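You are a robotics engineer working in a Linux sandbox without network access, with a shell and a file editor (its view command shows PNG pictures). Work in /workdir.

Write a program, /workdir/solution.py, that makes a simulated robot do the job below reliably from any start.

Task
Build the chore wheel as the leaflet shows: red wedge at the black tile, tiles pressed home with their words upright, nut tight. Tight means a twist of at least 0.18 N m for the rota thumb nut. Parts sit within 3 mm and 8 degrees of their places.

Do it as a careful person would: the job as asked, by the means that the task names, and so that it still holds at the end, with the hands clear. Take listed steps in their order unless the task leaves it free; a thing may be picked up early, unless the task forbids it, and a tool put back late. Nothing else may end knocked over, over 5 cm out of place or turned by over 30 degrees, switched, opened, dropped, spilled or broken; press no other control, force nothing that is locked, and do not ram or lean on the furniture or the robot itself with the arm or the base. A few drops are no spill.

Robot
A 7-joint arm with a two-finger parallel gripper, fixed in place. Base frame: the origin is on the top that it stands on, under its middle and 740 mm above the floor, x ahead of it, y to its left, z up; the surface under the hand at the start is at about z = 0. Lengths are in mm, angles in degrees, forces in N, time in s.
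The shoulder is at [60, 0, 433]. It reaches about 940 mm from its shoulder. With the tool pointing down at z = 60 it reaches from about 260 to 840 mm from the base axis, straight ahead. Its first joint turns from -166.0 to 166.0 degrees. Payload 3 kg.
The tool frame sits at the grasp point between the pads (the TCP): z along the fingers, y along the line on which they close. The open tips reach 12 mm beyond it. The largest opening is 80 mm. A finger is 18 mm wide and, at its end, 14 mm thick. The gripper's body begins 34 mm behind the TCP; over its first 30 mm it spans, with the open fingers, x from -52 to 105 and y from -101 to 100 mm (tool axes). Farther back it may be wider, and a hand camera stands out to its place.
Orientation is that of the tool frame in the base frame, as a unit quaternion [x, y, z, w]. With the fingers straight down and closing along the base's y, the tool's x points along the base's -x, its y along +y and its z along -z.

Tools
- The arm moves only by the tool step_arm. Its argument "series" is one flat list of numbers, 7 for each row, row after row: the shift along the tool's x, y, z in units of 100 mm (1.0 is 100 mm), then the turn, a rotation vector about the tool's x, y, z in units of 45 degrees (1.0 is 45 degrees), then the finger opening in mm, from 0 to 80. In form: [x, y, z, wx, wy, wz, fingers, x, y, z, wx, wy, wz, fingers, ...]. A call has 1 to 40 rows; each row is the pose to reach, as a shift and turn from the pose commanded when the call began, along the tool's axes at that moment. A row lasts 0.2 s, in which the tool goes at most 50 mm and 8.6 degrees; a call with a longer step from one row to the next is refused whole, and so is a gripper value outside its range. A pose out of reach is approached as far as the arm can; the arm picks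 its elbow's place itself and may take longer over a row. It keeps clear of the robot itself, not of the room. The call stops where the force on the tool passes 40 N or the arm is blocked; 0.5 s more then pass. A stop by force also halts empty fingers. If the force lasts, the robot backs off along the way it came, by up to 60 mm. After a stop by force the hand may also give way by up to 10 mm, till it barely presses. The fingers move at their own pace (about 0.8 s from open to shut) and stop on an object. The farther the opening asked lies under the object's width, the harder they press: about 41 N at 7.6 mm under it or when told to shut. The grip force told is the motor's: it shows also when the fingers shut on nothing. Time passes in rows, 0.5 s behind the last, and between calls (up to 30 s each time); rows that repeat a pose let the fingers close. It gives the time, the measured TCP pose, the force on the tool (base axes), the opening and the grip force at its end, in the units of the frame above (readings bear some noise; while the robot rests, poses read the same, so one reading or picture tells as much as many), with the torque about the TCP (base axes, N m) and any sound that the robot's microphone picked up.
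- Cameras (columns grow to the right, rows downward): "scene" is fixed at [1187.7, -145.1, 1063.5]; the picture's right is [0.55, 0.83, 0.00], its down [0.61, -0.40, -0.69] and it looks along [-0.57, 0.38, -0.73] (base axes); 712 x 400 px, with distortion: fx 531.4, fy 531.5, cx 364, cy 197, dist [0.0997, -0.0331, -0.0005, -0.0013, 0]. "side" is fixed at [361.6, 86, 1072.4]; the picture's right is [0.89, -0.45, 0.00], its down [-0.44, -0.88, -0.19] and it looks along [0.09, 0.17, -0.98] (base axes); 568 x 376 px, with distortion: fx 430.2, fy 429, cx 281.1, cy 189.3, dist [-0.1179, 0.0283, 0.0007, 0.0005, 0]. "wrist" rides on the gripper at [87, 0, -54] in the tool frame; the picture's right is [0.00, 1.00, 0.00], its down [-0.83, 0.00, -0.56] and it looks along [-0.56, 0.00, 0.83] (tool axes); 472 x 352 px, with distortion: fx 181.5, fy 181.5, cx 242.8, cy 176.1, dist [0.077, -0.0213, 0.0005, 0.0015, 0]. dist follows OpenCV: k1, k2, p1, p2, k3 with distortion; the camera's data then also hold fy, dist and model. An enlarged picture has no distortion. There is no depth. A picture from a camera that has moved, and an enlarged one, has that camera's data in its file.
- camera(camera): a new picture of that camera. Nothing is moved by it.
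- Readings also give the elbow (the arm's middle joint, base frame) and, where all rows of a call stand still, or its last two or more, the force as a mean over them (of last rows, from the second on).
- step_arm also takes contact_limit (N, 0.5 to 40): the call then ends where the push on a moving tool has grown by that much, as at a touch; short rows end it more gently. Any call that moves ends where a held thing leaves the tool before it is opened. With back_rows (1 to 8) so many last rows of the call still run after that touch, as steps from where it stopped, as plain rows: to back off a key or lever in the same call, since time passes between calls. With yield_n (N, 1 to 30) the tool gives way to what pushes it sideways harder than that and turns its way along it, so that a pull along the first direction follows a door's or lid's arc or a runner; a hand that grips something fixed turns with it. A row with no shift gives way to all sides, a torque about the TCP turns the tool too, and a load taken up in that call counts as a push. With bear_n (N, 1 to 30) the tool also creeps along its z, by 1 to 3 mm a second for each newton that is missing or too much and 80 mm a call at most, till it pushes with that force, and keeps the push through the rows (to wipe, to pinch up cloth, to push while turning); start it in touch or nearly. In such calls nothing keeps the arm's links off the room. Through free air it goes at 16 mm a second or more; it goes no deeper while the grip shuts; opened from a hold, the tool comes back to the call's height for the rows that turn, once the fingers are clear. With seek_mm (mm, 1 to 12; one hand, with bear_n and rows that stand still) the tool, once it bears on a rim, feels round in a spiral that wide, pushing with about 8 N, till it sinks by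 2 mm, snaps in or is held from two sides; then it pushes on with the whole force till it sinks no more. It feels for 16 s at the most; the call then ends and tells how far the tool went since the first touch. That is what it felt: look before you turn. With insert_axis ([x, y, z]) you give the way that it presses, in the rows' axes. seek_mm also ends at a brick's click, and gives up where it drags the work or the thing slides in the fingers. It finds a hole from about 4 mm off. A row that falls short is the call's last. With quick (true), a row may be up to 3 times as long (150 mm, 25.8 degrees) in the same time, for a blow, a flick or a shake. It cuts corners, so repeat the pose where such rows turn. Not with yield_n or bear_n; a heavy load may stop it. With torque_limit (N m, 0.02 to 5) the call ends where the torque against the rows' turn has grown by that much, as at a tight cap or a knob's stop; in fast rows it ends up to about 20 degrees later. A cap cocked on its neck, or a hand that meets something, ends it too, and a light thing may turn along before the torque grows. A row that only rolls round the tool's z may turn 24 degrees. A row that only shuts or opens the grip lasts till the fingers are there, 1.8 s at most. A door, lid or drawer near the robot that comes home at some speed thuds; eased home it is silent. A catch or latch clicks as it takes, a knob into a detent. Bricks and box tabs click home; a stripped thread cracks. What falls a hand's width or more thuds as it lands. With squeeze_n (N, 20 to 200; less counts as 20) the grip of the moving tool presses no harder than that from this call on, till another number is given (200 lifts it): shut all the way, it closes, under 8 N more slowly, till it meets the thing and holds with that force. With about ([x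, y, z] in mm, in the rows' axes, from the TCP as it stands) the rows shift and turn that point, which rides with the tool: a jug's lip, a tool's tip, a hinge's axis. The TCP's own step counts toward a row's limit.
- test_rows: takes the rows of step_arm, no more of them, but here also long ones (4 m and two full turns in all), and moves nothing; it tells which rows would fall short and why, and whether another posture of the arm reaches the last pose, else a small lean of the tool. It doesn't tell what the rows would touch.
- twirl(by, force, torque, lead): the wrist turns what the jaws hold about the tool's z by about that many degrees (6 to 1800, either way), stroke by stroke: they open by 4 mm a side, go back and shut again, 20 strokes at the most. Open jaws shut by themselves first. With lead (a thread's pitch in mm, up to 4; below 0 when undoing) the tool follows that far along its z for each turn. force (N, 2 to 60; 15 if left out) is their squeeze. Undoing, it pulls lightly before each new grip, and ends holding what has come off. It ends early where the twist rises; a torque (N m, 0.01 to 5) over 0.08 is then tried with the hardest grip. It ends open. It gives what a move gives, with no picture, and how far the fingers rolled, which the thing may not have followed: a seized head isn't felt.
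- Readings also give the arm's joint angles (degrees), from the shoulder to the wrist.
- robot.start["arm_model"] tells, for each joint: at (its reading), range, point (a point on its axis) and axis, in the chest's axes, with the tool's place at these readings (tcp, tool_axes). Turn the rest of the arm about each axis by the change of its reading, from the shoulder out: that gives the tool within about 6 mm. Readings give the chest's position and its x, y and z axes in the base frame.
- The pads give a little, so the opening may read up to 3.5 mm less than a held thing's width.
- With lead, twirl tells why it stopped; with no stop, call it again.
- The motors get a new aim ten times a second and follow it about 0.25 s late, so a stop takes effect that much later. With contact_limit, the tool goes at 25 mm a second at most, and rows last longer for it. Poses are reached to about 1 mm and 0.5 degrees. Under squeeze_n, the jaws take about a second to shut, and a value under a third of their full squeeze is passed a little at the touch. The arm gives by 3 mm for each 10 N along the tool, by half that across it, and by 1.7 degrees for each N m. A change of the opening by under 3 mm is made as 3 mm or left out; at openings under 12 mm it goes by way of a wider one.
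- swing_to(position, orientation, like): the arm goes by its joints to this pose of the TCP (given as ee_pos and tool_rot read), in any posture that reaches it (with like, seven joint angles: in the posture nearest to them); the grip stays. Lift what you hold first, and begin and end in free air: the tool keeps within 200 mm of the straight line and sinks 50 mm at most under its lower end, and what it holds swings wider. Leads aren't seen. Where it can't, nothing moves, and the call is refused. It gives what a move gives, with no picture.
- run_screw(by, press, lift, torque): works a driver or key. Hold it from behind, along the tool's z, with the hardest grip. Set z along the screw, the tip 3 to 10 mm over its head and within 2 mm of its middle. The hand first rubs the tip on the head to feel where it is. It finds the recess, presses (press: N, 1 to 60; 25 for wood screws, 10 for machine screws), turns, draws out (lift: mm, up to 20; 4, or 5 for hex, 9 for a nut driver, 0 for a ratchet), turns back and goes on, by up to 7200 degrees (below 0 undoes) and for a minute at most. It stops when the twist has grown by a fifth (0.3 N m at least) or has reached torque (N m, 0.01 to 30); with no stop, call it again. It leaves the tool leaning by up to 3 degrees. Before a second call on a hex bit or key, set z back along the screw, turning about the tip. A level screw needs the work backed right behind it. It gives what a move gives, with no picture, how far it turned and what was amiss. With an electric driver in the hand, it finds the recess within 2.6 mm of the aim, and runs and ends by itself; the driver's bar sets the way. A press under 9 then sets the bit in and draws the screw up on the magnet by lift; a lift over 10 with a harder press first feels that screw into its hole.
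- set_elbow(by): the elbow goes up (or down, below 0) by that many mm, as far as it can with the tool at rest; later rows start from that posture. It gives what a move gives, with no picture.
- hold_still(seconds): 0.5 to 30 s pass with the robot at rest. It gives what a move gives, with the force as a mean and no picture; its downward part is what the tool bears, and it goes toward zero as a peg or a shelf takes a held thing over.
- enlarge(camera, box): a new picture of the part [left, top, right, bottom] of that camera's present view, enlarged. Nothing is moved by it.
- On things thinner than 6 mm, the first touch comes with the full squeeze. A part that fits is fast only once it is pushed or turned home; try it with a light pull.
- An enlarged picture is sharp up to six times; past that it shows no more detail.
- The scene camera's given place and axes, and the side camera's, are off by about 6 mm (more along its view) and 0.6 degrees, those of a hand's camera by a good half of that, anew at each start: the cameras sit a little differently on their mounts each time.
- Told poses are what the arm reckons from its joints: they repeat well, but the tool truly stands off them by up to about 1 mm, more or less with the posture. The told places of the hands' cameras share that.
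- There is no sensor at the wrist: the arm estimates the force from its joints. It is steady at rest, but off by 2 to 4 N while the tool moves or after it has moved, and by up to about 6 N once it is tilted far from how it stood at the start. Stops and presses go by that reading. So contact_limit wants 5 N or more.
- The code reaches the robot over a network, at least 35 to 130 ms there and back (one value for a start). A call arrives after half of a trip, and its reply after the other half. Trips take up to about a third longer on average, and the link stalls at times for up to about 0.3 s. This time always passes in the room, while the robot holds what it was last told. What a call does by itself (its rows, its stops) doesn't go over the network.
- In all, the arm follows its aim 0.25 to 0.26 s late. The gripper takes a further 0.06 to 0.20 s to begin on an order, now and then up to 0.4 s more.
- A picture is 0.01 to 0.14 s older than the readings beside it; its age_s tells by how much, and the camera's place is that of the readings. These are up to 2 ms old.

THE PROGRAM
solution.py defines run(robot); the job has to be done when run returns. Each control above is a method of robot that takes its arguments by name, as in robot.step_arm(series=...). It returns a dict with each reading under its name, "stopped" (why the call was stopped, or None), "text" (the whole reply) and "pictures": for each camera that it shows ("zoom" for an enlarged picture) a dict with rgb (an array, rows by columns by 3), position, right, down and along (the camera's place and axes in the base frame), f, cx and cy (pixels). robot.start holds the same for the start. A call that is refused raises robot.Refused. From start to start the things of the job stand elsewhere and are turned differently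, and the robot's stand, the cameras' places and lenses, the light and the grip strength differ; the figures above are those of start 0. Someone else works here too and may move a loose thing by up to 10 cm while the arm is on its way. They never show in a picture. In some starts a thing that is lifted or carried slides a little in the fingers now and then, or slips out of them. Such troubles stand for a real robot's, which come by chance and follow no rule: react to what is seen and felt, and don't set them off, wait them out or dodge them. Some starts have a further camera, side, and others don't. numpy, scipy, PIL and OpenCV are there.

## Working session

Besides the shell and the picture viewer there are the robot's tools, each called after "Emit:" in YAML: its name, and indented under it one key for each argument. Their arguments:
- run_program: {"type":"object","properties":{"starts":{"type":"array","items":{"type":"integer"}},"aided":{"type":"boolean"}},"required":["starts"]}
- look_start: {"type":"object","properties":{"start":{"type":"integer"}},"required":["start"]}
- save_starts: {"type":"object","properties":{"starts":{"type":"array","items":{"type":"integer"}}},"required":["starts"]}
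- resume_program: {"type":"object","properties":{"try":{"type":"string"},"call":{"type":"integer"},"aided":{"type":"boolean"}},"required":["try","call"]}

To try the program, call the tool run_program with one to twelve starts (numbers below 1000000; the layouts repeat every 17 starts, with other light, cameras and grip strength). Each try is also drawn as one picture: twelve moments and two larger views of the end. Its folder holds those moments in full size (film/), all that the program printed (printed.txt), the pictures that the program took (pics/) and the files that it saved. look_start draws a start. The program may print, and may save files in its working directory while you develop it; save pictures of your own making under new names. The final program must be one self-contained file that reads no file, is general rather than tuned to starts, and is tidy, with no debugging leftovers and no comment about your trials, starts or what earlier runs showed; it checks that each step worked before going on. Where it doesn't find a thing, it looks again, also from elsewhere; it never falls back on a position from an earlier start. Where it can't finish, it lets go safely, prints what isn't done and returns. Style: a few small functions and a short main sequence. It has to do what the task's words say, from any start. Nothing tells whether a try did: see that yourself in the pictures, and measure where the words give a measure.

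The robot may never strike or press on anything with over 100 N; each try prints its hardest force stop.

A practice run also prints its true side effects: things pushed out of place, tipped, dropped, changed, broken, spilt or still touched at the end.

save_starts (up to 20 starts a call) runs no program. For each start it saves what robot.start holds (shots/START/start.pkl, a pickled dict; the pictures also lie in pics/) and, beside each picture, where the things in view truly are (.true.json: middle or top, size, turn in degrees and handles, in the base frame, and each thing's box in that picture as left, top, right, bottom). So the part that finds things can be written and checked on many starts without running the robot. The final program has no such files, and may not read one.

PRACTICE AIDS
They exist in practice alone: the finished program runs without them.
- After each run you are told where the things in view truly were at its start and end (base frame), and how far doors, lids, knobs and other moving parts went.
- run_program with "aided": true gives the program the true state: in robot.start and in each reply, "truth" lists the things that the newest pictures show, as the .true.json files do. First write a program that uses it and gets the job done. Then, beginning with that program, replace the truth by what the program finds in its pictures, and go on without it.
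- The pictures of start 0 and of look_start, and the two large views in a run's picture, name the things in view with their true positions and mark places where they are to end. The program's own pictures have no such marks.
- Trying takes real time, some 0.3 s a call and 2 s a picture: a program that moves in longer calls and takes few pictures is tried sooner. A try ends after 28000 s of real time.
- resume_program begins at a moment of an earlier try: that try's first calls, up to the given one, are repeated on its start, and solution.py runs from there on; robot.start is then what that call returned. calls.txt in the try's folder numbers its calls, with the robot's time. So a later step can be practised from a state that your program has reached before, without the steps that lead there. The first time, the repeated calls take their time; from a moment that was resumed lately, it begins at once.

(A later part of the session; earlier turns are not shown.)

```bash
cd /workdir; ls; cat src/a2_parts.py; cat src/b2_find.py
```

```text
base.txt
brief.sh
build.sh
cam.py
chk.py
cyc.py
ex.sh
fitdev.py
lib.py
mont.py
moved.py
part.sh
pics
runs
shots
show.sh
sl.sh
solution.py
src
src_v1
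src_v2
src_v3
src_v4
src_v5
src_v6
src_v7
src_v8
start0
sub.py
t1.py
t2.py
t20.py
t21.py
t22.py
t23.py
t24.py
t25.py
t26.py
t27.py
t28.py
t29.py
t3.py
t30.py
t31.py
t32.py
t33.py
t34.py
t35.py
t4.py
t40.py
t5.py
t50.py
t6.py
t7.py
t8.py
t9.py
v.py
x4.pkl


# ---------------------------------------------------------------- the kit

class Look:
    """How a thing looks from above: its shape, the height of its face, its colour (hue, how far that
    may stray, least and most saturation, and at will the most brightness), the turn after which it
    is the same again (0 for any), and the word on its face with the height of the letters."""

    def __init__(self, shape, face, colour, period=360, word=None):
        self.shape, self.face, self.colour, self.period, self.word = shape, face, colour, period, word

    def corners(self, margin=0):
        points = self.shape.edges[:, :3]
        spans = zip(points.min(0) - margin, points.max(0) + margin)
        return np.stack(np.meshgrid(*spans), -1).reshape(-1, 3)


class Part(Look):
    """seat: its place on the board; entry: how far above that it begins to fit; tips: how high above
    its underside the finger tips stay; grips: (yaw, width) pairs; handle: where it is gripped;
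    rest: from how far above its seat it is pressed or screwed home."""

    def __init__(self, look, seat, entry, tips, grips, handle=(0, 0), rest=0):
        super().__init__(*look)
        self.seat, self.entry, self.tips, self.grips, self.handle, self.rest = seat, entry, tips, grips, handle, rest


def all_round(width, step=15):
    return [(yaw, width) for yaw in range(0, 360, step)]


def tile(name, colour, word):
    look = Shape(0.55).prism(oblong(56, 24), 0, 18, 1.5), 18, colour, 360, word
    return Part(look, at(*SOCKETS[name], BOARD_TOP), 6, 9.5, [(90, 56), (270, 56), (0, 24), (180, 24)], rest=1.2)


def wedge(yaw, colour):
    grips = [(turn, 13) for turn in (90, 270, 65, 115, 245, 295)]
    return Part((wedge_shape(), 10, colour), at(z=33, yaw=yaw), 6, 12, grips, (0, KNOB_RADIUS))


def tipped(name, quarters):
    """The part as it lies after so many quarter turns about its x axis."""
    part, face = PARTS[name], {"cap": (26, 21.5), "nut": (11, 14.6)}.get(name, (18, 24))[quarters % 2]
    turn = twist([0, 0, 0, 90 * quarters, 0, 0])
    corners = apply(turn, part.corners())
    shape = Shape().add(part.shape, at(0, -corners[:, 1].mean(), -corners[:, 2].min()) @ turn)
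    length, depth, height = np.ptp(corners, axis=0)
    grips = all_round(length) if length - depth < 1 else [(90, length), (270, length), (0, depth), (180, depth)]
    colour = *part.colour, 120 if name == "black tile" else 255
    return Part((shape, face, colour, 180), None, 0, max(height / 2 - 12, 2), grips)


def grey(saturation):
    return 0, 180, 0, saturation


BOARD = Look(board_shape(), BOARD_TOP, grey(0.42))
CAP_SHAPE = round_shape(21.5, 26, 4.4).rim(circle(14.45), 0, -1, hole=True, crease=True)
NUT_SHAPE = Shape().rim(circle(14), 16, 1, crease=True).solid(circle(14), 5, 16)
NUT_SHAPE.prism(circle(14.6), 5, 15.3, crease=False).solid(circle(10.25), 0, 5)
NUT_SHAPE.rim(circle(10.25), 0, -1, hole=True, crease=True).rim(circle(4.35, corners=24), 0, -1, hole=True, crease=True)
PARTS = {
    "purple tile": tile("purple tile", (270, 30, 0.25, 1), ("BATH", 12.5)),
    "green tile": tile("green tile", (112, 35, 0.3, 1), ("FLOORS", 8.3)),
    "black tile": tile("black tile", grey(0.5), ("BINS", 14)),
    "spacer": Part((round_shape(20.1, 10, 4.35), 10, grey(0.35), 0), at(z=BOARD_TOP), 64, 1.5, all_round(40)),
    "disc": Part((disc_shape(), 11.3, (32, 14, 0.45, 1), 120), at(z=28), 54, 20, all_round(28, 30)),
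    "blue wedge": wedge(120, (211, 18, 0.5, 1)),
    "yellow wedge": wedge(-120, (50, 12, 0.65, 1)),
    "red wedge": wedge(0, (2, 16, 0.5, 1)),
    "cap": Part((CAP_SHAPE, 26, (44, 16, 0.4, 1), 0), at(z=45), 21, 16.5, all_round(43), rest=1.5),
    "nut": Part((NUT_SHAPE, 16, grey(0.45), 0), at(z=71), 11, 4, all_round(30), rest=6.8),
}
ORDER = list(PARTS)
TIPPED = {name: [name + ", upside down", name + ", on its side"] for name in [*SOCKETS, "cap", "nut"]}
PARTS.update({form: tipped(name, 2 + k) for name, forms in TIPPED.items() for k, form in enumerate(forms)})


# ---------------------------------------------------------------- finding things

def flattened(view, plane, half, step):
    """The picture laid on the plane, half pixels to each side: columns along its x, rows along its y."""
    ticks = np.arange(-half, half + 1) * step
    points = apply(plane, np.stack(np.meshgrid(ticks, ticks, [0]), -1)[:, :, 0])
    pixels = view.pixels(points)
    seen = view.shows(pixels, 1)
    seen[seen] = ~STAND.hides(points[seen], view.pose[:3, 3], 0)
    return np.float32(sample(view.rgb, pixels)), np.float32(seen)


def edge_field(rgb):
    """For each pixel the way across its edge, as a vector at twice that angle; long at clear edges."""
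    smooth = cv2.GaussianBlur(16 * np.sqrt(rgb + 4), (0, 0), 1)
    x, y = (cv2.Sobel(smooth, cv2.CV_32F, k, 1 - k) / 8 for k in (1, 0))
    field = np.stack([(x * x - y * y).sum(2), 2 * (x * y).sum(2)], -1)
    return field / ((x * x + y * y).sum(2, keepdims=True) + 8)


def tinted(rgb, colour):
    hue, stray, least, most, brightest = (*colour, 255)[:5]
    hsv = cv2.cvtColor(rgb, cv2.COLOR_RGB2HSV)
    glare = (hsv[..., 2] > 235) & (hsv[..., 1] < least)
    vivid = (hsv[..., 1] >= least) & (hsv[..., 1] <= most) & (hsv[..., 2] <= brightest)
    return np.float32(glare | vivid & (abs(wrap(hsv[..., 0] - hue)) <= stray))


def lettering(word, height, step):
    """The white word as it stands on a tile's face."""
    ink = cv2.putText(np.zeros((120, 400), np.uint8), word, (10, 90), cv2.FONT_HERSHEY_SIMPLEX, 3, 255, 14)
    x, y, width, depth = cv2.boundingRect(ink)
    ticks = [np.arange(-round(size / step), round(size / step) + 1) * step for size in (25, 9.5)]
    pixels = np.stack(np.meshgrid(*ticks), -1) * [width / 43, -depth / height] + [x + width / 2, y + depth / 2]
    return sample(cv2.GaussianBlur(np.float32(ink), (0, 0), 3.5 * step), pixels)


def stencils(look, step):
    """The edges of a thing's face, and its area, as filters for a flattened picture."""
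    edges = look.shape.edges
    x, y, _, along_x, along_y = edges[(abs(edges[:, 2] - look.face) < 0.5) & (abs(edges[:, 5]) < 0.1), :5].T
    half = int(abs(np.r_[x, y]).max() / step) + 1
    pixels = np.int32(np.round(np.c_[x, y] / step)) + half
    rim, area = np.zeros((2 * half + 1, 2 * half + 1, 2), np.float32), np.zeros((2 * half + 1,) * 2, np.float32)
    np.add.at(rim, tuple(pixels.T[::-1]), np.c_[along_y ** 2 - along_x ** 2, -2 * along_x * along_y] / len(x))
    cv2.fillConvexPoly(area, cv2.convexHull(pixels), 1)
    return rim, area / area.sum()


def matched(image, stencil, method=cv2.TM_CCORR):
    rows, columns = (size // 2 for size in stencil.shape[:2])
    framed = cv2.copyMakeBorder(image, rows, rows, columns, columns, cv2.BORDER_CONSTANT)
    return cv2.matchTemplate(framed, stencil, method)


def likeness(rgb, look, step):
    """How well the colour, and the word if there is one, fit with the thing at each pixel (0 to 1)."""
    score = (matched(tinted(rgb, look.colour), stencils(look, step)[1]) / 0.45).clip(0, 1)
    if look.word:
        images = rgb.min(2), lettering(*look.word, step)
        strokes = (image - cv2.GaussianBlur(image, (0, 0), 3 / step) for image in images)
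        score *= matched(*strokes, cv2.TM_CCOEFF_NORMED).clip(0)
    return score


def likeness_at(view, look, pose):
    rgb, _ = flattened(view, pose @ at(z=look.face), int(abs(look.corners()[:, :2]).max()) + 4, 1)
    middle = len(rgb) // 2
    return likeness(rgb, look, 1)[middle - 3:middle + 4, middle - 3:middle + 4].max()


def sightings(view, look, middle, reach, step):
    """Scores and poses, the best first, of what may be the thing, upright near the middle and on its level."""
    half, rim, found = int(reach / step), stencils(look, step)[0], []
    flat, seen = flattened(view, at(*middle[:2], middle[2] + look.face), half, step)
    for yaw in np.arange(0, look.period or 1, 3 if look is BOARD else 5):
        turn = cv2.getRotationMatrix2D((half, half), float(yaw), 1)
        rgb, inside = (cv2.warpAffine(image, turn, seen.shape) for image in (flat, seen))
        score = 1 if look.word else matched(edge_field(rgb) * cv2.erode(inside, None, iterations=2)[..., None], rim)
        score = score * likeness(rgb, look, step) * inside
        peaks = np.argwhere((score == ndimage.maximum_filter(score, 9)) & (score > 0.6 * score.max() + 0.02))
        found += [(score[y, x], at(*middle, yaw) @ at((x - half) * step, (y - half) * step)) for y, x in peaks]
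    kept = []
    for score, pose in sorted(found, key=lambda pair: -pair[0])[:200]:
        if len(kept) < 4 and all(gap(pose, other)[0] > 20 for _, other in kept):
            kept.append((score, pose))
    return kept
```

```bash
cd /workdir; cat src/d_job.py
```

```text
# ---------------------------------------------------------------- what is where

FINDING_ORDER = sorted(ORDER, key=lambda name: (name in ("black tile", "nut"), name != "disc"))
SEARCH_SPOTS = [(x, y) for y in (10, -170, 130) for x in (-270, 270, 0)]
LEVELS = 3, BOARD_TOP, 38
WHEEL = "spacer", "disc", "wedge", "cap", "nut"


def pivot_at(pose, point):
    return frame(apply(pose, np.array(point, float)))


class World:
    """What is known of the board, the wheel's spin on it, and the loose, held and built parts."""

    def __init__(self, arm):
        self.arm, self.board, self.leaflet, self.spin = arm, None, None, 0
        self.loose, self.last_seen, self.built, self.held = {}, {}, [], None
        self.touched, self.found_empty = "", []

    def seat(self, name):
        return self.board @ at(yaw=0 if "tile" in name else self.spin) @ PARTS[name].seat

    def note(self, name, pose):
        """Notes where a loose part lies; the leaflet must stand behind it."""
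        self.loose[name], self.last_seen[name.split(",")[0]] = pose, apply(pose, np.r_[PARTS[name].handle, 0])
        across, towards = (inv(self.leaflet) @ pose)[:2, 3]
        self.leaflet = self.leaflet @ at(0, max(0, towards - 130) * (abs(across) < 180))

    def missing(self):
        return [name for name in ORDER if name not in self.built]

    def assembly(self, *kinds, without=None):
        """The board with all that is built on it, or just the built things of these kinds."""
        shape = Shape().add(BOARD.shape, np.eye(4)) if not kinds or "board" in kinds else Shape()
        for name in self.built:
            if name != without and (not kinds or name.split()[-1] in kinds):
                shape.add(PARTS[name].shape, inv(self.board) @ self.seat(name))
        return shape

    def clearance(self, tool, opening, skip):
        """The room between the hand and all that is known, but for one loose part."""
        points = apply(tool, hand_points(opening))
        things = [(self.assembly(), self.board), (LEAFLET, self.leaflet)]
        things += [(PARTS[name].shape, pose) for name, pose in self.loose.items() if name != skip]
        rooms = [shape.distance(apply(inv(pose), points)) for shape, pose in things]
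        return min(STAND.distance(points) - 4, 8 * (points[:, 2].min() + 0.5), *rooms)

    def height(self, name):
        """How far the held part's underside is above its seat: under its handle, or at a tile's highest corner."""
        points = oblong(56, 24) if "tile" in name else [PARTS[name].handle]
        return max((inv(self.seat(name)) @ self.arm.pose @ self.held @ at(*point))[2, 3] for point in points)

    # ------------------------------------------------------------ the board

    def board_spots(self):
        """Where to look for the board: where it was, where the fixed cameras suggest, and all round."""
        if self.board is not None:
            yield self.board[:3, 3] * [1, 1, 0]
        view = View(self.arm.robot.camera(camera="scene")["pictures"]["scene"])
        guesses = [refine([view], BOARD.shape, guess, [4, 4, 5, 0.3, 0.3, 2])
                   for _, guess in sightings(view, BOARD, np.array([200, 0, 0]), 900, 4)]
        for pose, _ in sorted(guesses, key=lambda guess: -guess[1])[:3]:
            yield pose[:3, 3] * [1, 1, 0]
        for bearing in (0, 35, -35, 70, -70):
            yield np.r_[SHOULDER, 0] + 450 * at(yaw=bearing)[:3, 0]

    def find_board(self, name=None):
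        for side, spot in enumerate(self.board_spots()):
            view = self.arm.overlook(spot, side)
            for _, guess in sightings(view, BOARD, spot, 300, 2.5) if view else []:
                pose, support = refine([view], self.assembly("board", "tile"), guess, [4, 4, 3, 0.2, 0.2, 2],
                                       blockers=self.in_hand(name) + [(self.assembly(*WHEEL), guess)])
                if support > 0.6:
                    old = np.eye(4) if self.board is None else self.board
                    self.board = at(*pose[:2, 3], old[2, 3], yaw_of(pose) - yaw_of(old)) @ frame(axes=old[:3, :3])
                    if self.leaflet is None:
                        moved = 30 < norm(spot - self.board[:3, 3]) < 125
                        self.leaflet = frame(spot, self.board[:3, :3]) if moved else self.board
                    return self.see_wheel([view], name, range(-60, 61, 15))
        raise Trouble("the board was not found")

    def calibrate(self):
        """Finds the board's exact pose and the camera's true place on the hand, from several sides."""
        arm, views = self.arm, []
        bearing = polar(self.board)[1]
        for turn, lean, height in ((0, 25, 190), (-75, 5, 190), (-20, 0, 115), (70, 10, 130), (150, 5, 170)):
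            arm.travel(outward(tool_at(self.board[:3, 3] + [0, 0, height], bearing + turn, lean), 330))
            views.append(arm.look())

        def poses_for(values):
            board = self.board @ twist(values[:6])
            return [view.pose @ inv(view.pose @ twist(values[6:])) @ board for view in views]

        values, support = fit(views, BOARD.shape, poses_for, [4, 4, 0.25, 0.05, 0.05, 1, 3, 3, 4, 0.3, 0.3, 0.3],
                              shares=(1, 0.6, 0.3, 0.15, 0, 0, 0))
        if support < 0.55:
            raise Trouble("the board was not made out")
        self.board, arm.camera = self.board @ twist(values[:6]), arm.camera @ twist(values[6:])

    def in_hand(self, name):
        return [] if self.held is None else [(PARTS[name].shape, self.arm.pose @ self.held)]

    def see_wheel(self, views, name, turns=(0,)):
        """Measures the wheel's spin; gives the shift by which it sits off the stud's axis."""
        if "disc" not in self.built:
            return np.eye(4)
        wheel, middle = self.assembly("disc", "wedge"), pivot_at(self.board, (0, 0, 40))
        blockers = self.in_hand(name) + [(self.assembly("cap", "nut"), self.board)]
        fits = [refine(views, wheel, self.board @ at(yaw=turn), [0.4, 0.4, 0.4, 0.2, 0.2, 6], middle, blockers)
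                for turn in turns]
        pose, _ = max(fits, key=lambda one: one[1] - gap(self.board, one[0])[1] / 1000)
        turn = yaw_of(inv(self.board) @ pose)
        self.spin += turn
        return pose @ inv(self.board @ at(yaw=turn))

    def see_board(self, name, views):
        """Measures the board anew, most of all at this part's seat; gives what see_wheel gives."""
        part = PARTS[name]
        blockers = self.in_hand(name) + [(self.assembly(*WHEEL), self.board)]
        board, support = refine(views, self.assembly("board", "tile"), self.board, [3, 3, 1, 0.15, 0.15, 1.5],
                                pivot_at(self.seat(name), (*part.handle, part.entry)), blockers)
        if 0 < support < 0.5:
            raise Trouble("the board is not where it was")
        self.board = board
        return self.see_wheel(views, name)

    # ------------------------------------------------------------ the parts

    def examine(self, name, guess, doubt):
        """A close look for a loose part near the guess: how surely it is there (0: not at all), its pose, the view."""
        part = PARTS[name]
        view = self.arm.look(apply(guess, part.corners(4 * doubt)))
        middle = guess @ at(*part.handle, part.face)
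        pose, support = refine([view], part.shape, guess, [doubt, doubt, 0.8, 0.1, 0.1, 4], middle)
        if support < (0.55 if "nut" in name else 0.68):
            tipped, rival = refine([view], part.shape, guess, [doubt, doubt, 6, 8, 8, 4], middle)
            pose, support = (tipped, rival) if rival > support + 0.12 else (pose, support)
        if part.word:
            pose = max((pose, pose @ at(yaw=180)), key=lambda way: likeness_at(view, part, way))
        least = 0.4 if part.word else 0.55 if name in ORDER else 0.62 if "nut" in name else 0.7
        possible = name in ORDER or self.could_lie(name, pose)
        shows = possible and support > least and likeness_at(view, part, pose) > 0.58
        marked = 1 if part.word else 0.1 * (name in ("cap, upside down", "nut, upside down"))
        return shows * (support + marked), pose, view

    def recognise(self, name, guess, doubt):
        """Notes the part's pose, and gives the view, if it is near the guess."""
        sure, pose, view = self.examine(name, guess, doubt)
        self.loose.pop(name, None)
        if not sure:
            return self.found_empty.append(guess)
        self.note(name, pose)
        return view

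    def could_lie(self, name, pose):
        """Whether the part would rest on something there, clear of all else, and is not just an empty socket."""
        middle = pose @ at(*PARTS[name].handle, 6)
        things = [(PARTS[other].shape, place) for other, place in self.loose.items() if other != name]
        things.append((self.assembly(), self.board))
        leaflets = [(LEAFLET, self.leaflet @ at(0, back)) for back in (25, 200)]
        room, behind = (min(shape.distance((inv(place) @ middle)[None, :3, 3]) for shape, place in some)
                        for some in (things, leaflets))
        socket = name not in ORDER and gap(pose, self.seat("black tile"))[0] < 12
        rests = pose[2, 3] < 10 or room < 20 and (pose[2, 3] < 30 or gap(middle, self.board)[0] < 90)
        return min(room, behind) > 0 and rests and not socket

    def forms(self, name):
        """The ways in which to look for a part; a nut on its side would look too much like other things."""
        tipped = TIPPED.get(name, []) if self.touched.startswith(name) else []
        return [name] + [form for form in tipped if form != "nut, on its side"]

    def survey(self, spot, side=0, wanted=None):
        """Looks down on the spot and notes the loose parts that lie round it."""
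        view = self.arm.overlook(spot * [1, 1, 0], side)
        if view is None:
            return
        self.loose = {name: pose for name, pose in self.loose.items()
                      if norm(self.last_seen[name.split(",")[0]] - spot) > 130}
        for name in (name for name in FINDING_ORDER if name not in self.loose and name not in self.built):
            levels = LEVELS if name == wanted else LEVELS[:1]
            found = [(form, *self.examine(form, guess, 2.5)) for form in self.forms(name) for level in levels
                     for score, guess in sightings(view, PARTS[form], np.r_[spot[:2], level], SIGHT, 1.5)
                     if score > 0.55 and self.could_lie(form, guess)]
            form, sure, pose, _ = max(found, key=lambda one: one[1], default=[0] * 4)
            if sure > 0.63 or sure and all(gap(pose, empty)[0] > 15 for empty in self.found_empty):
                self.note(form, pose)

    def find(self, name):
        """Looks for a loose part where it was last seen, and then all round the board; tells how it lies."""
        spots = [apply(self.board, np.array([x, y, 0])) for x, y in SEARCH_SPOTS]
        near = self.last_seen.get(name, self.board[:3, 3])
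        forms, self.arm.opening = {name, *TIPPED.get(name, [])}, 80
        for side, spot in enumerate([near, near] + sorted(spots, key=lambda spot: norm(spot - near))):
            if not forms & {*self.loose}:
                self.survey(spot, side, name)
        if not forms & {*self.loose}:
            raise Trouble("it was not found")
        return min(forms & {*self.loose})

    def see_held(self, name):
        """Measures how the part sits in the fingers: as it did, unless it fits much better elsewhere."""
        arm, part = self.arm, PARTS[name]
        if arm.width < 5:
            raise Trouble("it is not in the fingers")
        guess, blockers = arm.pose @ self.held, [(self.assembly(), self.board)]
        if arm.hidden_share(part, guess, arm.pose) > 0.7:
            return
        for margin in (7, 25):
            views = [arm.look(apply(guess, part.corners(margin)))]
            narrow, wide = [0.4, 0.8, 0.4, 0.5, 0.7, 0.7], margin * np.array([0.25, 0.1, 0.3, 0.15, 0.5, 0.5])
            pose, support = refine(views, part.shape, guess, narrow, arm.pose, blockers)
            slid, rival = refine(views, part.shape, guess, wide, arm.pose, blockers)
            if max(support, rival) > (0.6 if margin < 10 else 0.5):
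                self.held = inv(arm.pose) @ (slid if rival > support + 0.07 * (gap(guess, pose)[1] < 1.7) else pose)
                return
        raise Trouble("it was not made out in the fingers")

    def see_seat(self, name):
        """Measures the board in a wide and a close view of the part's seat; gives the wheel's shift and the views."""
        part, seat = PARTS[name], self.seat(name)
        points = PARTS["disc"].corners(4) if "wedge" in name else part.corners(15)
        views = [self.arm.look(), self.arm.look(np.vstack([apply(raised(seat, z), points) for z in (0, part.entry)]))]
        return self.see_board(name, views), views

    def shows_seated(self, name, views, slack=0):
        """Whether the views show the part true to its seat, and at most the slack above it."""
        part, guess, within = PARTS[name], raised(self.seat(name), slack / 2), 2.2 + slack / 2
        middle, blockers = guess @ at(*part.handle), [(self.assembly(without=name), self.board)]
        pose, support = refine(views, part.shape, guess, [1, 1, min(within, 4), 3, 3, 3], middle, blockers)
        off = untwist(inv(middle) @ pose @ at(*part.handle))
        true = norm(off[3:5]) < 4.5 and abs(off[5]) < 5 and support > 0.6 if part.period else norm(off[3:5]) < 9
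        return support > 0.5 and norm(off[:2]) < 2.6 and abs(off[2]) < within and true

    def sits(self, name, slack=0):
        """Looks, from two sides if in doubt, whether the part sits in its seat."""
        views = []
        for _ in range(2):
            if views or self.arm.aim[2, 3] > 240:
                self.arm.look_from_aside(self.last_seen[name])
            views += self.see_seat(name)[1]
            if self.shows_seated(name, views, slack):
                return True
        return False

    def wedges_sit(self):
        """Whether all wedges are still in their pockets; those that are not count as missing again."""
        _, views = self.see_seat("red wedge")
        wedges = [name for name in self.built if "wedge" in name]
        strays = [name for name in wedges if not (self.shows_seated(name, views) or self.sits(name))]
        self.built = [name for name in self.built if name not in strays]
        return not strays


# ---------------------------------------------------------------- the job

CARRY_HEIGHT, TRIES = 100, 12
HELD_UPRIGHT = "cap", "nut"
RESTS = [(100, 55), (-100, 55), (100, 105), (-100, 105)]


def strain(tool):
    """How awkward the wrist's turn is at this pose of the tool."""
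    _, bearing, _, yaw = polar(tool)
    return max(0, abs(yaw - bearing - 45) - 100) / 10 + abs(wrap(yaw - bearing)) / 200


def grasp_on(part, yaw, lean=0):
    drop = 12 * np.cos(np.radians(lean)) + 8.3 * np.sin(np.radians(lean))
    return tool_at((*part.handle, part.tips + drop), yaw, lean)
< truncated lines 273-335 >
...ed, arm.opening = self.tried + [expected @ grasp], 80
        arm.travel(way_up(expected @ grasp, 110)[-1])
        view = self.recognise(name, expected, 4)
        if view is None or max(gap(expected @ grasp, self.loose[name] @ grasp)) > 12:
            raise Trouble("it is not where it was")
        pose, arm.opening, self.touched = self.loose.pop(name), width + 11, name
        arm.go(straight(arm.aim, backed(pose @ grasp, 55), backed(pose @ grasp, 25), step=15))
        arm.feel(pose @ grasp, 4)
        arm.follow([arm.aim], settle=2)
        if gap(arm.pose, pose @ grasp)[0] > min(2 + 2 * len(self.tried), 9):
            raise Trouble("the fingers met something")
        pose, _ = refine([view, arm.look(apply(pose, part.corners(7)))], part.shape, pose, [1, 1, 0.6, 0.1, 0.1, 1])
        arm.grip(0)
        if abs(arm.width - width + 1) > 4:
            raise Trouble("the fingers missed it")
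        self.held, self.taken_from = inv(arm.pose) @ pose, pose
        self.tried, self.failures, self.felt_home, arm.heard = [], 0, False, ""

    def let_go(self, rise=60):
        arm = self.arm
        arm.grip(arm.width + 10)
        self.held = None
        arm.follow([raised(arm.aim, 4)], settle=0)
        arm.go([raised(arm.aim, rise - 4)], within=12)
        arm.grip(80)

    def put_down(self, name, place):
        """Sets the held part down there by touch, and lets it come to rest between the fingers."""
        goal = place @ inv(self.held)
        self.arm.travel(raised(goal, 15))
        self.arm.feel(raised(goal, -8), 1.5)
        self.held, self.arm.opening = None, self.arm.width + 5
        self.arm.follow([self.arm.aim], settle=15)
        self.let_go(60 if STAND.distance(raised(goal, 60)[None, :3, 3]) > 110 else 8)
        self.note(name, place)

    # ------------------------------------------------------------ putting in place

    def choose_place(self, name, places):
        """The best of the places to bring the held part to."""
        def cost(place):
            goal = place @ inv(self.held)
            away = abs(wrap(yaw_of(goal) - yaw_of(self.leaflet) - 90)) if tilt_of(goal) > 10 else 180
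            room = self.clearance(goal, self.arm.width + 8, name)
            return strain(goal) + max(0, 6 - room) / 2 + max(0, 80 - away) / 40

        for place in sorted(places, key=cost):
            if self.arm.reaches(way_to_place(self.arm.aim, place, self.held)):
                return place
        self.tried.append(self.taken_from @ inv(self.held))
        raise Trouble("there is no way to its place")

    def bring(self, name):
        """Carries the held part to just above where it begins to fit."""
        arm, part = self.arm, PARTS[name]
        turns = [at(yaw=turn) for turn in range(0, 360, part.period or 15)]
        turn = inv(self.seat(name)) @ self.choose_place(name, [self.seat(name) @ turn for turn in turns])
        out = 5 if "wedge" in name else 0

        def tool(height, out=0):
            return self.seat(name) @ at(0, out, height) @ turn @ inv(self.held)

        high = tool(CARRY_HEIGHT - part.seat[2, 3], out)
        arm.travel(high, high[2, 3])
        self.see_board(name, [arm.look()])
        if part.period == 360:
            arm.go(straight(arm.aim, tool(part.entry + 28, out), step=15))
        self.see_held(name)
        play, _ = self.see_seat(name)
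        low, lowest = (np.eye(4) if name == "nut" else play) @ [tool(part.entry + 6, out), tool(part.entry + 3)]
        self.last_seen[name] = apply(self.seat(name), np.r_[part.handle, 0])
        arm.go(straight(arm.aim, low, step=10) + straight(low, lowest, step=2), within=0.45)

    def insert(self, name):
        """Lowers the held part into its seat, feeling for the way in wherever it catches.

        The cap grips the hub and would shake the wheel, so it is only pushed straight, firmer each time."""
        arm, rest = self.arm, PARTS[name].rest
        for attempt in range(4):
            firmer = attempt if name == "cap" else 0
            if attempt and not firmer:
                arm.follow([arm.aim], settle=1, bear_n=8, seek_mm=3, insert_axis=(-arm.pose[2, :3]).tolist())
            if "snap" not in arm.heard:
                arm.feel(raised(arm.pose, rest - 1 - 1.2 * firmer - self.height(name)), 1.4, 8 + 3 * firmer)
                self.see_held(name)
            if "snap" in arm.heard or self.height(name) < rest + 2:
                return
        raise Trouble("it does not go in")

    def sway_home(self, name):
        """Sways the cap's hole past the stud's shoulder under little force, and leaves the last bit to the nut.

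        Swayed while it bears on the hub, the cap could jolt the wedges out."""
        arm, middle, start = self.arm, self.arm.pose, self.height(name)
        for stroke in range(24):
            if self.height(name) > 0.9:
                sway, level = 3 * at(yaw=213 * stroke)[:2, 0], max(self.height(name) - 2.5, 0.5 - 0.1 * stroke)
                arm.follow([at(*sway * np.sin(k * np.pi / 6), level - start) @ middle for k in range(1, 7)], settle=0)

    def press(self):
        """Pushes down till the tile snaps home; tells whether it has."""
        arm = self.arm
        for limit in (22, 34):
            if "snap" not in arm.heard:
                arm.follow(straight(arm.aim, raised(arm.aim, -16), step=1.2), contact_limit=limit)
        return "snap" in arm.heard

    def press_with_tips(self, name):
        arm = self.arm
        arm.grip(0)
        arm.go([tool_at(apply(self.seat(name), np.array([0, 0, PARTS[name].face + 20])), yaw_of(arm.aim))])
        self.press()
        self.let_go()

    def fit_in(self, name):
        self.bring(name)
        self.insert(name)
        if name == "nut":
            return self.run_down()
        if name == "cap":
            self.sway_home(name)
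        self.felt_home = "tile" not in name or self.press()
        self.let_go()

    def rests(self):
        """The free corners of the board, each turned every way."""
        rests = [self.board @ at(x, y, BOARD_TOP, yaw) for x, y in RESTS for yaw in range(0, 360, 15)]
        return [rest for rest in rests if all(gap(rest, pose)[0] > 65 for pose in self.loose.values())]

    def set_aside(self, name, places):
        self.taken_from = self.choose_place(name, places)
        self.put_down(name, self.taken_from)

    def roll_over(self, form):
        """Takes a tipped part from a corner of the board, the hand leaning far, and rolls it onto its next side."""
        part = PARTS[form]
        grasp, width = at(0, 3) @ grasp_on(part, 90, 55), part.grips[0][1]

        def handy(place):
            tool = place @ grasp
            return self.clearance(tool, width + 10, form) > 1 and self.arm.reaches(route(self.arm.aim, tool))

        if self.loose[form][2, 3] < 10 or not handy(self.loose[form]):
            self.pick(form)
            self.set_aside(form, filter(handy, self.rests()))
        self.pick(form, [(grasp, width)])
        _, depth, height = part.corners().max(0)
        roll = at(0, 4, depth + 3) @ twist([0, 0, 0, 75, 0, 0]) @ at(z=-height / 2)
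        self.set_aside(form, [rest @ roll for rest in self.rests() if handy(rest)])
        return self.loose.pop(form) @ inv(roll)

    def stand_up(self, name):
        """Finds the part, and rolls it over till it stands upright."""
        for _ in range(3):
            form = self.find(name)
            if form == name:
                return
            upside_down, on_its_side = TIPPED[name]
            if form == upside_down:
                self.note(on_its_side, self.roll_over(upside_down))
            self.roll_over(on_its_side)
        raise Trouble("it does not stand up")

    def take_off(self, name):
        """Lifts the part off the stud again."""
        if name in self.built:
            self.survey(self.board[:3, 3], wanted=self.missing()[0])
            self.built.remove(name)
        if self.held is None and self.sits(name, 4):
            if name == "nut":
                self.run_up()
            else:
                self.loose[name] = self.seat(name)
                self.pick(name)
        if self.held is not None:
            self.set_aside(name, self.rests())

    # ------------------------------------------------------------ the wheel and its nut

    def straighten_wheel(self, within):
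        """Turns the wheel by the red wedge's knob till that wedge is at the black tile."""
        arm, red = self.arm, PARTS["red wedge"]
        for _ in range(3):
            if abs(self.spin) < within:
                return
            seat = self.seat("red wedge")
            grasp = min((raised(grasp_on(red, yaw), 2) for yaw in (90, 270)), key=lambda grasp: strain(seat @ grasp))
            arm.opening = 26
            arm.travel(raised(seat @ grasp, 50))
            self.see_seat("red wedge")
            arm.feel(self.seat("red wedge") @ grasp, 3)
            arm.grip(0)
            spins = np.linspace(self.spin, 0, int(abs(self.spin) / 2) + 2)
            arm.follow([self.board @ at(yaw=spin) @ red.seat @ grasp for spin in spins], contact_limit=12)
            self.spin = yaw_of(inv(self.board) @ arm.pose @ inv(grasp))
            self.let_go()
            self.see_seat("red wedge")
        if abs(self.spin) > 7:
            raise Trouble("the wheel does not turn into place")

    def run_down(self):
        """Turns the nut down the stud till it is snug."""
        arm, self.held = self.arm, None
        for _ in range(4):
            self.felt_home = arm.twirl(1080, SNUG)
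            if self.felt_home or arm.width < 35:
                break
        arm.unwind()

    def run_up(self):
        """Turns the nut up and off the stud."""
        arm = self.arm
        self.reach_for_nut()
        for _ in range(4):
            arm.twirl(-1080, 1)
            if arm.width < 35:
                self.held, self.touched, arm.opening = inv(grasp_on(PARTS["nut"], 0)), "nut", 0
                arm.unwind()
                return self.see_held("nut")
        raise Trouble("it does not come off")

    def reach_for_nut(self, height=0):
        """Lowers the open jaws round the nut on the stud."""
        arm, grasp = self.arm, raised(grasp_on(PARTS["nut"], polar(self.board)[1] - yaw_of(self.board)), height)
        arm.opening = 44
        arm.travel(raised(self.seat("nut") @ grasp, 50))
        self.see_seat("nut")
        arm.go(straight(arm.aim, raised(self.seat("nut") @ grasp, 20), step=15))
        arm.feel(self.seat("nut") @ grasp)

    def tighten(self, name):
        """Turns the snug nut till its twist is tight, and a little on with a grip too light to strip it."""
        arm = self.arm
        self.reach_for_nut()
        tight = any(arm.twirl(120, TIGHT) for _ in range(5))
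        arm.grip(0, squeeze_n=32)
        arm.follow([arm.aim @ at(yaw=turn) for turn in range(2, 13, 2)])
        arm.grip(44)
        arm.unwind()
        if not (tight and self.sits(name) and abs(self.spin) < 8) or "crack" in arm.heard:
            raise Trouble("it is not tight with the wheel in place")

    # ------------------------------------------------------------ the steps, and trying again

    def is_home(self, name):
        """Whether a part let go at its seat sits there; a tile gets the press, the nut the turns that it lacks."""
        seat = apply(self.seat(name), np.r_[PARTS[name].handle, 0])
        if self.held is not None or norm((self.last_seen.get(name, np.inf) - seat)[:2]) > 40:
            return False
        if self.felt_home and self.sits(name):
            return True
        if name == "cap":
            self.recognise(name, raised(self.seat(name), PARTS[name].entry - 6), 2)
            return name not in self.loose and self.sits(name, 1.5)
        if name == "nut" and self.sits(name, 10):
            self.reach_for_nut(5)
            self.run_down()
        elif "tile" in name and self.sits(name, 2.5):
            self.press_with_tips(name)
        elif self.felt_home or name == "nut" or "tile" in name:
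            return False
        return self.sits(name)

    def add(self, name):
        if self.is_home(name):
            return self.built.append(name)
        if self.held is None:
            if name in ("cap", "nut") and not self.wedges_sit():
                return
            if name == "nut":
                self.straighten_wheel(3)
            self.stand_up(name)
            self.pick(name)
        if name in HELD_UPRIGHT and tilt_of(self.held) > 8:
            self.set_aside(name, self.rests())
            self.pick(name)
        self.fit_in(name)
        if not self.is_home(name):
            raise Trouble("it does not sit in its place")
        self.built.append(name)

    def back_out(self, name):
        """Comes clear of the work with the part, unless that has left the fingers or has snapped home."""
        arm = self.arm
        arm.follow([arm.aim], settle=2)
        if self.held is not None:
            pose = arm.pose @ self.held
            self.last_seen[name] = apply(pose, np.r_[PARTS[name].handle, 0])
            if arm.width < 5 or "snap" in arm.heard:
                self.held = None
            elif gap(pose, self.board)[0] < 160 and pose[2, 3] < CARRY_HEIGHT:
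                arm.feel(raised(arm.pose, CARRY_HEIGHT - pose[2, 3]), 5, 15)
        if self.held is None and arm.opening == 0:
            arm.grip(arm.width + 10)

    def recover(self, name):
        self.back_out(name)
        self.failures += 1
        if self.held is not None and (self.failures > 1 or name == "disc" or name != self.touched):
            self.put_down(self.touched, self.taken_from)
            del self.loose[self.touched]
        self.arm.unwind()
        self.find_board(name)

    def keep_trying(self, step, *name):
        for attempt in range(TRIES):
            try:
                if attempt and name:
                    self.recover(*name)
                return step(*name)
            except (Trouble, self.arm.robot.Refused) as trouble:
                print(*name or ["setting up"], "-", trouble)
        raise Trouble("gave up")

    def build(self):
        """Adds the parts in their order; nut and cap come off again for a wedge that has left its pocket."""
        for _ in range(len(ORDER) + 12):
            for cover in ("nut", "cap"):
                if cover in self.built and "wedge" in self.missing()[0]:
                    self.keep_trying(self.take_off, cover)
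            self.keep_trying(self.add, self.missing()[0])
            if not self.missing():
                self.keep_trying(self.tighten, "nut")
                if self.wedges_sit():
                    return
        raise Trouble("the wedges do not stay in place")

    def stand_clear(self):
        """Sets down what is still held and takes the hand up out of the way."""
        self.back_out(self.touched)
        if self.held is not None:
            self.put_down(self.touched, self.taken_from)
        self.arm.unwind()
```

```bash
cd /workdir; sed -n 268,340p src/d_job.py; cat src/e_main.py; cat src/z_log.py; cat v.py; ls runs/068_start122 runs/068_start122/pics | head -60
```

```text
def grasp_on(part, yaw, lean=0):
    drop = 12 * np.cos(np.radians(lean)) + 8.3 * np.sin(np.radians(lean))
    return tool_at((*part.handle, part.tips + drop), yaw, lean)


def way_to_place(start, place, held):
    """The tool's way to above the place, and down till the part that it holds is there."""
    goal = place @ inv(held)
    hover = raised(goal, CARRY_HEIGHT - place[2, 3])
    return route(start, hover, hover[2, 3]) + straight(hover, goal)


class Job(World):
    """The steps of the assembly."""

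    def __init__(self, arm):
        super().__init__(arm)
        self.taken_from, self.felt_home = None, False
        self.tried, self.failures = [], 0

    def set_up(self):
        self.find_board()
        self.calibrate()
        for x, y in SEARCH_SPOTS[:2]:
            self.survey(apply(self.board, np.array([x, y, 0])))

    # ------------------------------------------------------------ picking up

    def grasp_cost(self, name, grasp, width):
        part, start = PARTS[name], self.loose[name]
        tool = start @ grasp
        room = self.clearance(tool, width + 10, name)
        if room <= 0:
            return np.inf
        near, far = (self.arm.hidden_share(part, start, pose) for pose in (tool, way_up(tool, 110)[-1]))
        cost = tilt_of(grasp) / 20 + strain(tool) + max(0, 8 - room) / 2 + near + 8 * far
        cost += 12 * any(self.clearance(backed(tool, back), width + 10, name) < 1.5 for back in (14, 28, 42, 56))
        cost += 6 * (name in HELD_UPRIGHT and tilt_of(grasp) > 1)
        cost += sum(2 for earlier in self.tried if max(gap(earlier, tool)) < 18)
        if part.period == 360:
            goal = self.seat(name) @ grasp
            cost += strain(goal) / 2 + 10 * (self.clearance(goal, width + 8, name) < 0)
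            cost += 2 * self.arm.hidden_share(part, self.seat(name), goal)
            cost += width / 8 * (abs(wrap(yaw_of(grasp) - 90, 180)) > 1)
        return cost

    def choose_grasp(self, name, only=None):
        """The tool's pose on the part and the part's width there: clear of all else, and within reach."""
        part = PARTS[name]
        options = only or [(grasp_on(part, yaw, lean), width) for yaw, width in part.grips
                           for lean in ((42, 47) if name == "spacer" else (0, 20, 33, 40, 47))]
        costs = np.array([self.grasp_cost(name, *option) for option in options])
        self.arm.ease_shoulder()
        for grasp, width in (options[k] for k in np.argsort(costs) if costs[k] < np.inf):
            way = route(self.arm.aim, self.loose[name] @ grasp)
            if part.period == 360:
                way += way_to_place(way[-1], self.seat(name), inv(grasp))
            if self.arm.reaches(way):
                return grasp, width
        del self.loose[name]
        raise Trouble("there is no way to take hold of it")

    def pick(self, name, only=None):
        arm, part = self.arm, PARTS[name]
        expected, (grasp, width) = self.loose[name], self.choose_grasp(name, only)
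        self.tried, arm.opening = self.tried + [expected @ grasp], 80
        arm.travel(way_up(expected @ grasp, 110)[-1])
        view = self.recognise(name, expected, 4)
        if view is None or max(gap(expected @ grasp, self.loose[name] @ grasp)) > 12:
            raise Trouble("it is not where it was")
        pose, arm.opening, self.touched = self.loose.pop(name), width + 11, name


def run(robot):
    job = Job(Arm(robot))
    try:
        job.keep_trying(job.set_up)
        job.build()
        print("The chore wheel is built and its nut is tight.")
    except (Trouble, robot.Refused) as trouble:
        print(f"Not done ({trouble}):", ", ".join(job.missing()) or "tightening the nut")
    try:
        job.stand_clear()
    except (Trouble, robot.Refused) as trouble:
        print("The hand could not be taken clear:", trouble)


np.set_printoptions(precision=2,suppress=True,linewidth=200)
import pickle, sys, builtins
def _log(*a,file=None):
    builtins.print(*a,file=file or open('log.txt','a'))
def print(*a):
    builtins.print(*a); _log('!!',*a)
_n=[0]; _job=[None]; _now=[None]
def _who(k=2):
    f=sys._getframe(k); out=[]
    while f and len(out)<3 and f.f_code.co_name not in ('run','keep_trying','add','build'):
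        if not f.f_code.co_name.startswith(('_','<')): out.append(f.f_code.co_name)
        f=f.f_back
    return '<'.join(out)
def _S(s): return (s.solids,s.edges)
_refine=refine
def refine(views,shape,guess,spreads,pivot=None,blockers=(),**kw):
    r=_refine(views,shape,guess,spreads,pivot,blockers,**kw); _n[0]+=1
    pv=guess if pivot is None else pivot
    def pic(p): return {**p,'rgb':cv2.imencode('.png',p['rgb'])[1]}
    pickle.dump(dict(views=[(pic(v.picture),v.pose,getattr(v,'width',80),v.hand[0][1] if v.hand else None,None) for v in views],shape=_S(shape),guess=guess,spreads=spreads,pivot=pivot,blockers=[(_S(s),p) for s,p in blockers],kw=kw,result=r),open(f'fit{_n[0]:03d}.pkl','wb'))
    _log(f'  [{_n[0]}]',_who(),untwist(inv(pv)@r[0]@inv(guess)@pv),round(r[1],2))
    return r
_look=Arm.look
def _look2(self,*a,**k):
    v=_look(self,*a,**k); v.width=self.width; return v
Arm.look=_look2
_read=Arm.read
def _read2(self,reply):
    _read(self,reply); job=_job[0]; who=_who()
    if job:
        extra=[l for l in reply['text'].split('\n') if l.split(':')[0] not in ('clock','ee_pos','tool_rot','force','wrist_torque','width','grasp_force','joint angles','elbow','chest position','chest axes','mean force') and not l.startswith('joints allow')]
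        rel=''
        if job.held is not None and _now[0] and ',' not in _now[0]:
            part=PARTS[_now[0]]; H=at(*part.handle); rel=untwist(inv(job.seat(_now[0])@H)@self.pose@job.held@H)
        if extra or not who.startswith('follow<go') or (len(rel) and norm(rel[:2])<2 and rel[2]<part.entry+5):
            _log('   ',who.replace('follow<',''),rel if len(rel) else self.pose[:3,3],'F',reply['force'],'w',reply['width'],'j',[round(reply['joint angles'][k]) for k in (2,4,5,6)],'t',reply['clock'],' | '.join(extra)[:300].replace('the force on the tool changed by as much as was asked; the commanded pose now lies on the row\'s line, as far along as the tool got','touch'))
    return reply
Arm.read=_read2
def _wrap(cls,name,after):
    f=getattr(cls,name)
    def _g(self,*a,**k):
        if isinstance(self,World): _job[0]=self
        r=f(self,*a,**k); after(self,r,*a); return r
    setattr(cls,name,_g)
def _cg(self,r,name,*a):
    _now[0]=name; g,w=r; _log('GRASP',name,'yaw',round(yaw_of(g)),'lean',round(tilt_of(g)),w,polar(self.loose[name]@g),'t',self.arm.reply['clock'])
_wrap(Job,'choose_grasp',_cg)
_wrap(World,'examine',lambda s,r,name,g,d: _log('SEEN' if r[0] else 'NOT SEEN',name,r[1][:3,3].round(1),round(yaw_of(r[1])),round(tilt_of(r[1])),'sure %.2f like %.2f'%(r[0],likeness_at(r[2],PARTS[name],r[1]))))
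_wrap(World,'find_board',lambda s,r,*a: _log('BOARD',s.board[:3,3],yaw_of(s.board),'spin',s.spin))
_wrap(World,'calibrate',lambda s,r: _log('CALIB',s.board[:3,3],yaw_of(s.board),s.arm.camera[:3,3]))
_wrap(World,'sits',lambda s,r,name,*a: (_log('SEATED' if r else 'NOT SEATED',name,'spin',round(s.spin,1),'t',s.arm.reply['clock']),_log('STATE',repr((s.board.tolist(),float(s.spin),s.arm.camera.tolist(),s.leaflet.tolist(),{k:v.tolist() for k,v in s.loose.items()})),file=open('state.txt','a'))))
_wrap(World,'wedges_sit',lambda s,r: _log('WEDGES',r,s.missing()))
_wrap(Job,'tighten',lambda s,r,n: _log('TIGHT',s.board[:3,3],round(yaw_of(s.board),1),'spin',round(s.spin,1)))
_wrap(Arm,'overlook',lambda s,r,spot,*a: _log('OVERLOOK',spot,r is not None,'t',s.reply['clock']))
# v.py run n[:view] ...   draws recorded fits
from lib import *
import sys
run=sys.argv[1]; run=int(run) if run.isdigit() else run; ims=[]
for a in sys.argv[2:]:
    n,*k=a.split(':'); d=loadfit(run,int(n))
    for v in ([d['views'][int(k[0])]] if k else d['views']):
        im=draw(v,d['shape'],d['result'][0],d['blockers'],gain=1.4); cv2.putText(im,a,(5,20),0,.7,(255,255,0),2); ims.append(im)
sheet(ims)
runs/068_start122:
calls.txt
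film
film.png
fit001.pkl
fit002.pkl
fit003.pkl
fit004.pkl
fit005.pkl
fit006.pkl
fit007.pkl
fit008.pkl
fit009.pkl
fit010.pkl
fit011.pkl
fit012.pkl
fit013.pkl
fit014.pkl
fit015.pkl
fit016.pkl
fit017.pkl
fit018.pkl
fit019.pkl
fit020.pkl
fit021.pkl
fit022.pkl
fit023.pkl
fit024.pkl
fit025.pkl
fit026.pkl
fit027.pkl
fit028.pkl
fit029.pkl
fit030.pkl
fit031.pkl
fit032.pkl
fit033.pkl
fit034.pkl
fit035.pkl
fit036.pkl
fit037.pkl
fit038.pkl
fit039.pkl
fit040.pkl
fit041.pkl
fit042.pkl
fit043.pkl
fit044.pkl
fit045.pkl
fit046.pkl
fit047.pkl
fit048.pkl
fit049.pkl
fit050.pkl
fit051.pkl
fit052.pkl
fit053.pkl
fit054.pkl
fit055.pkl
fit056.pkl
```

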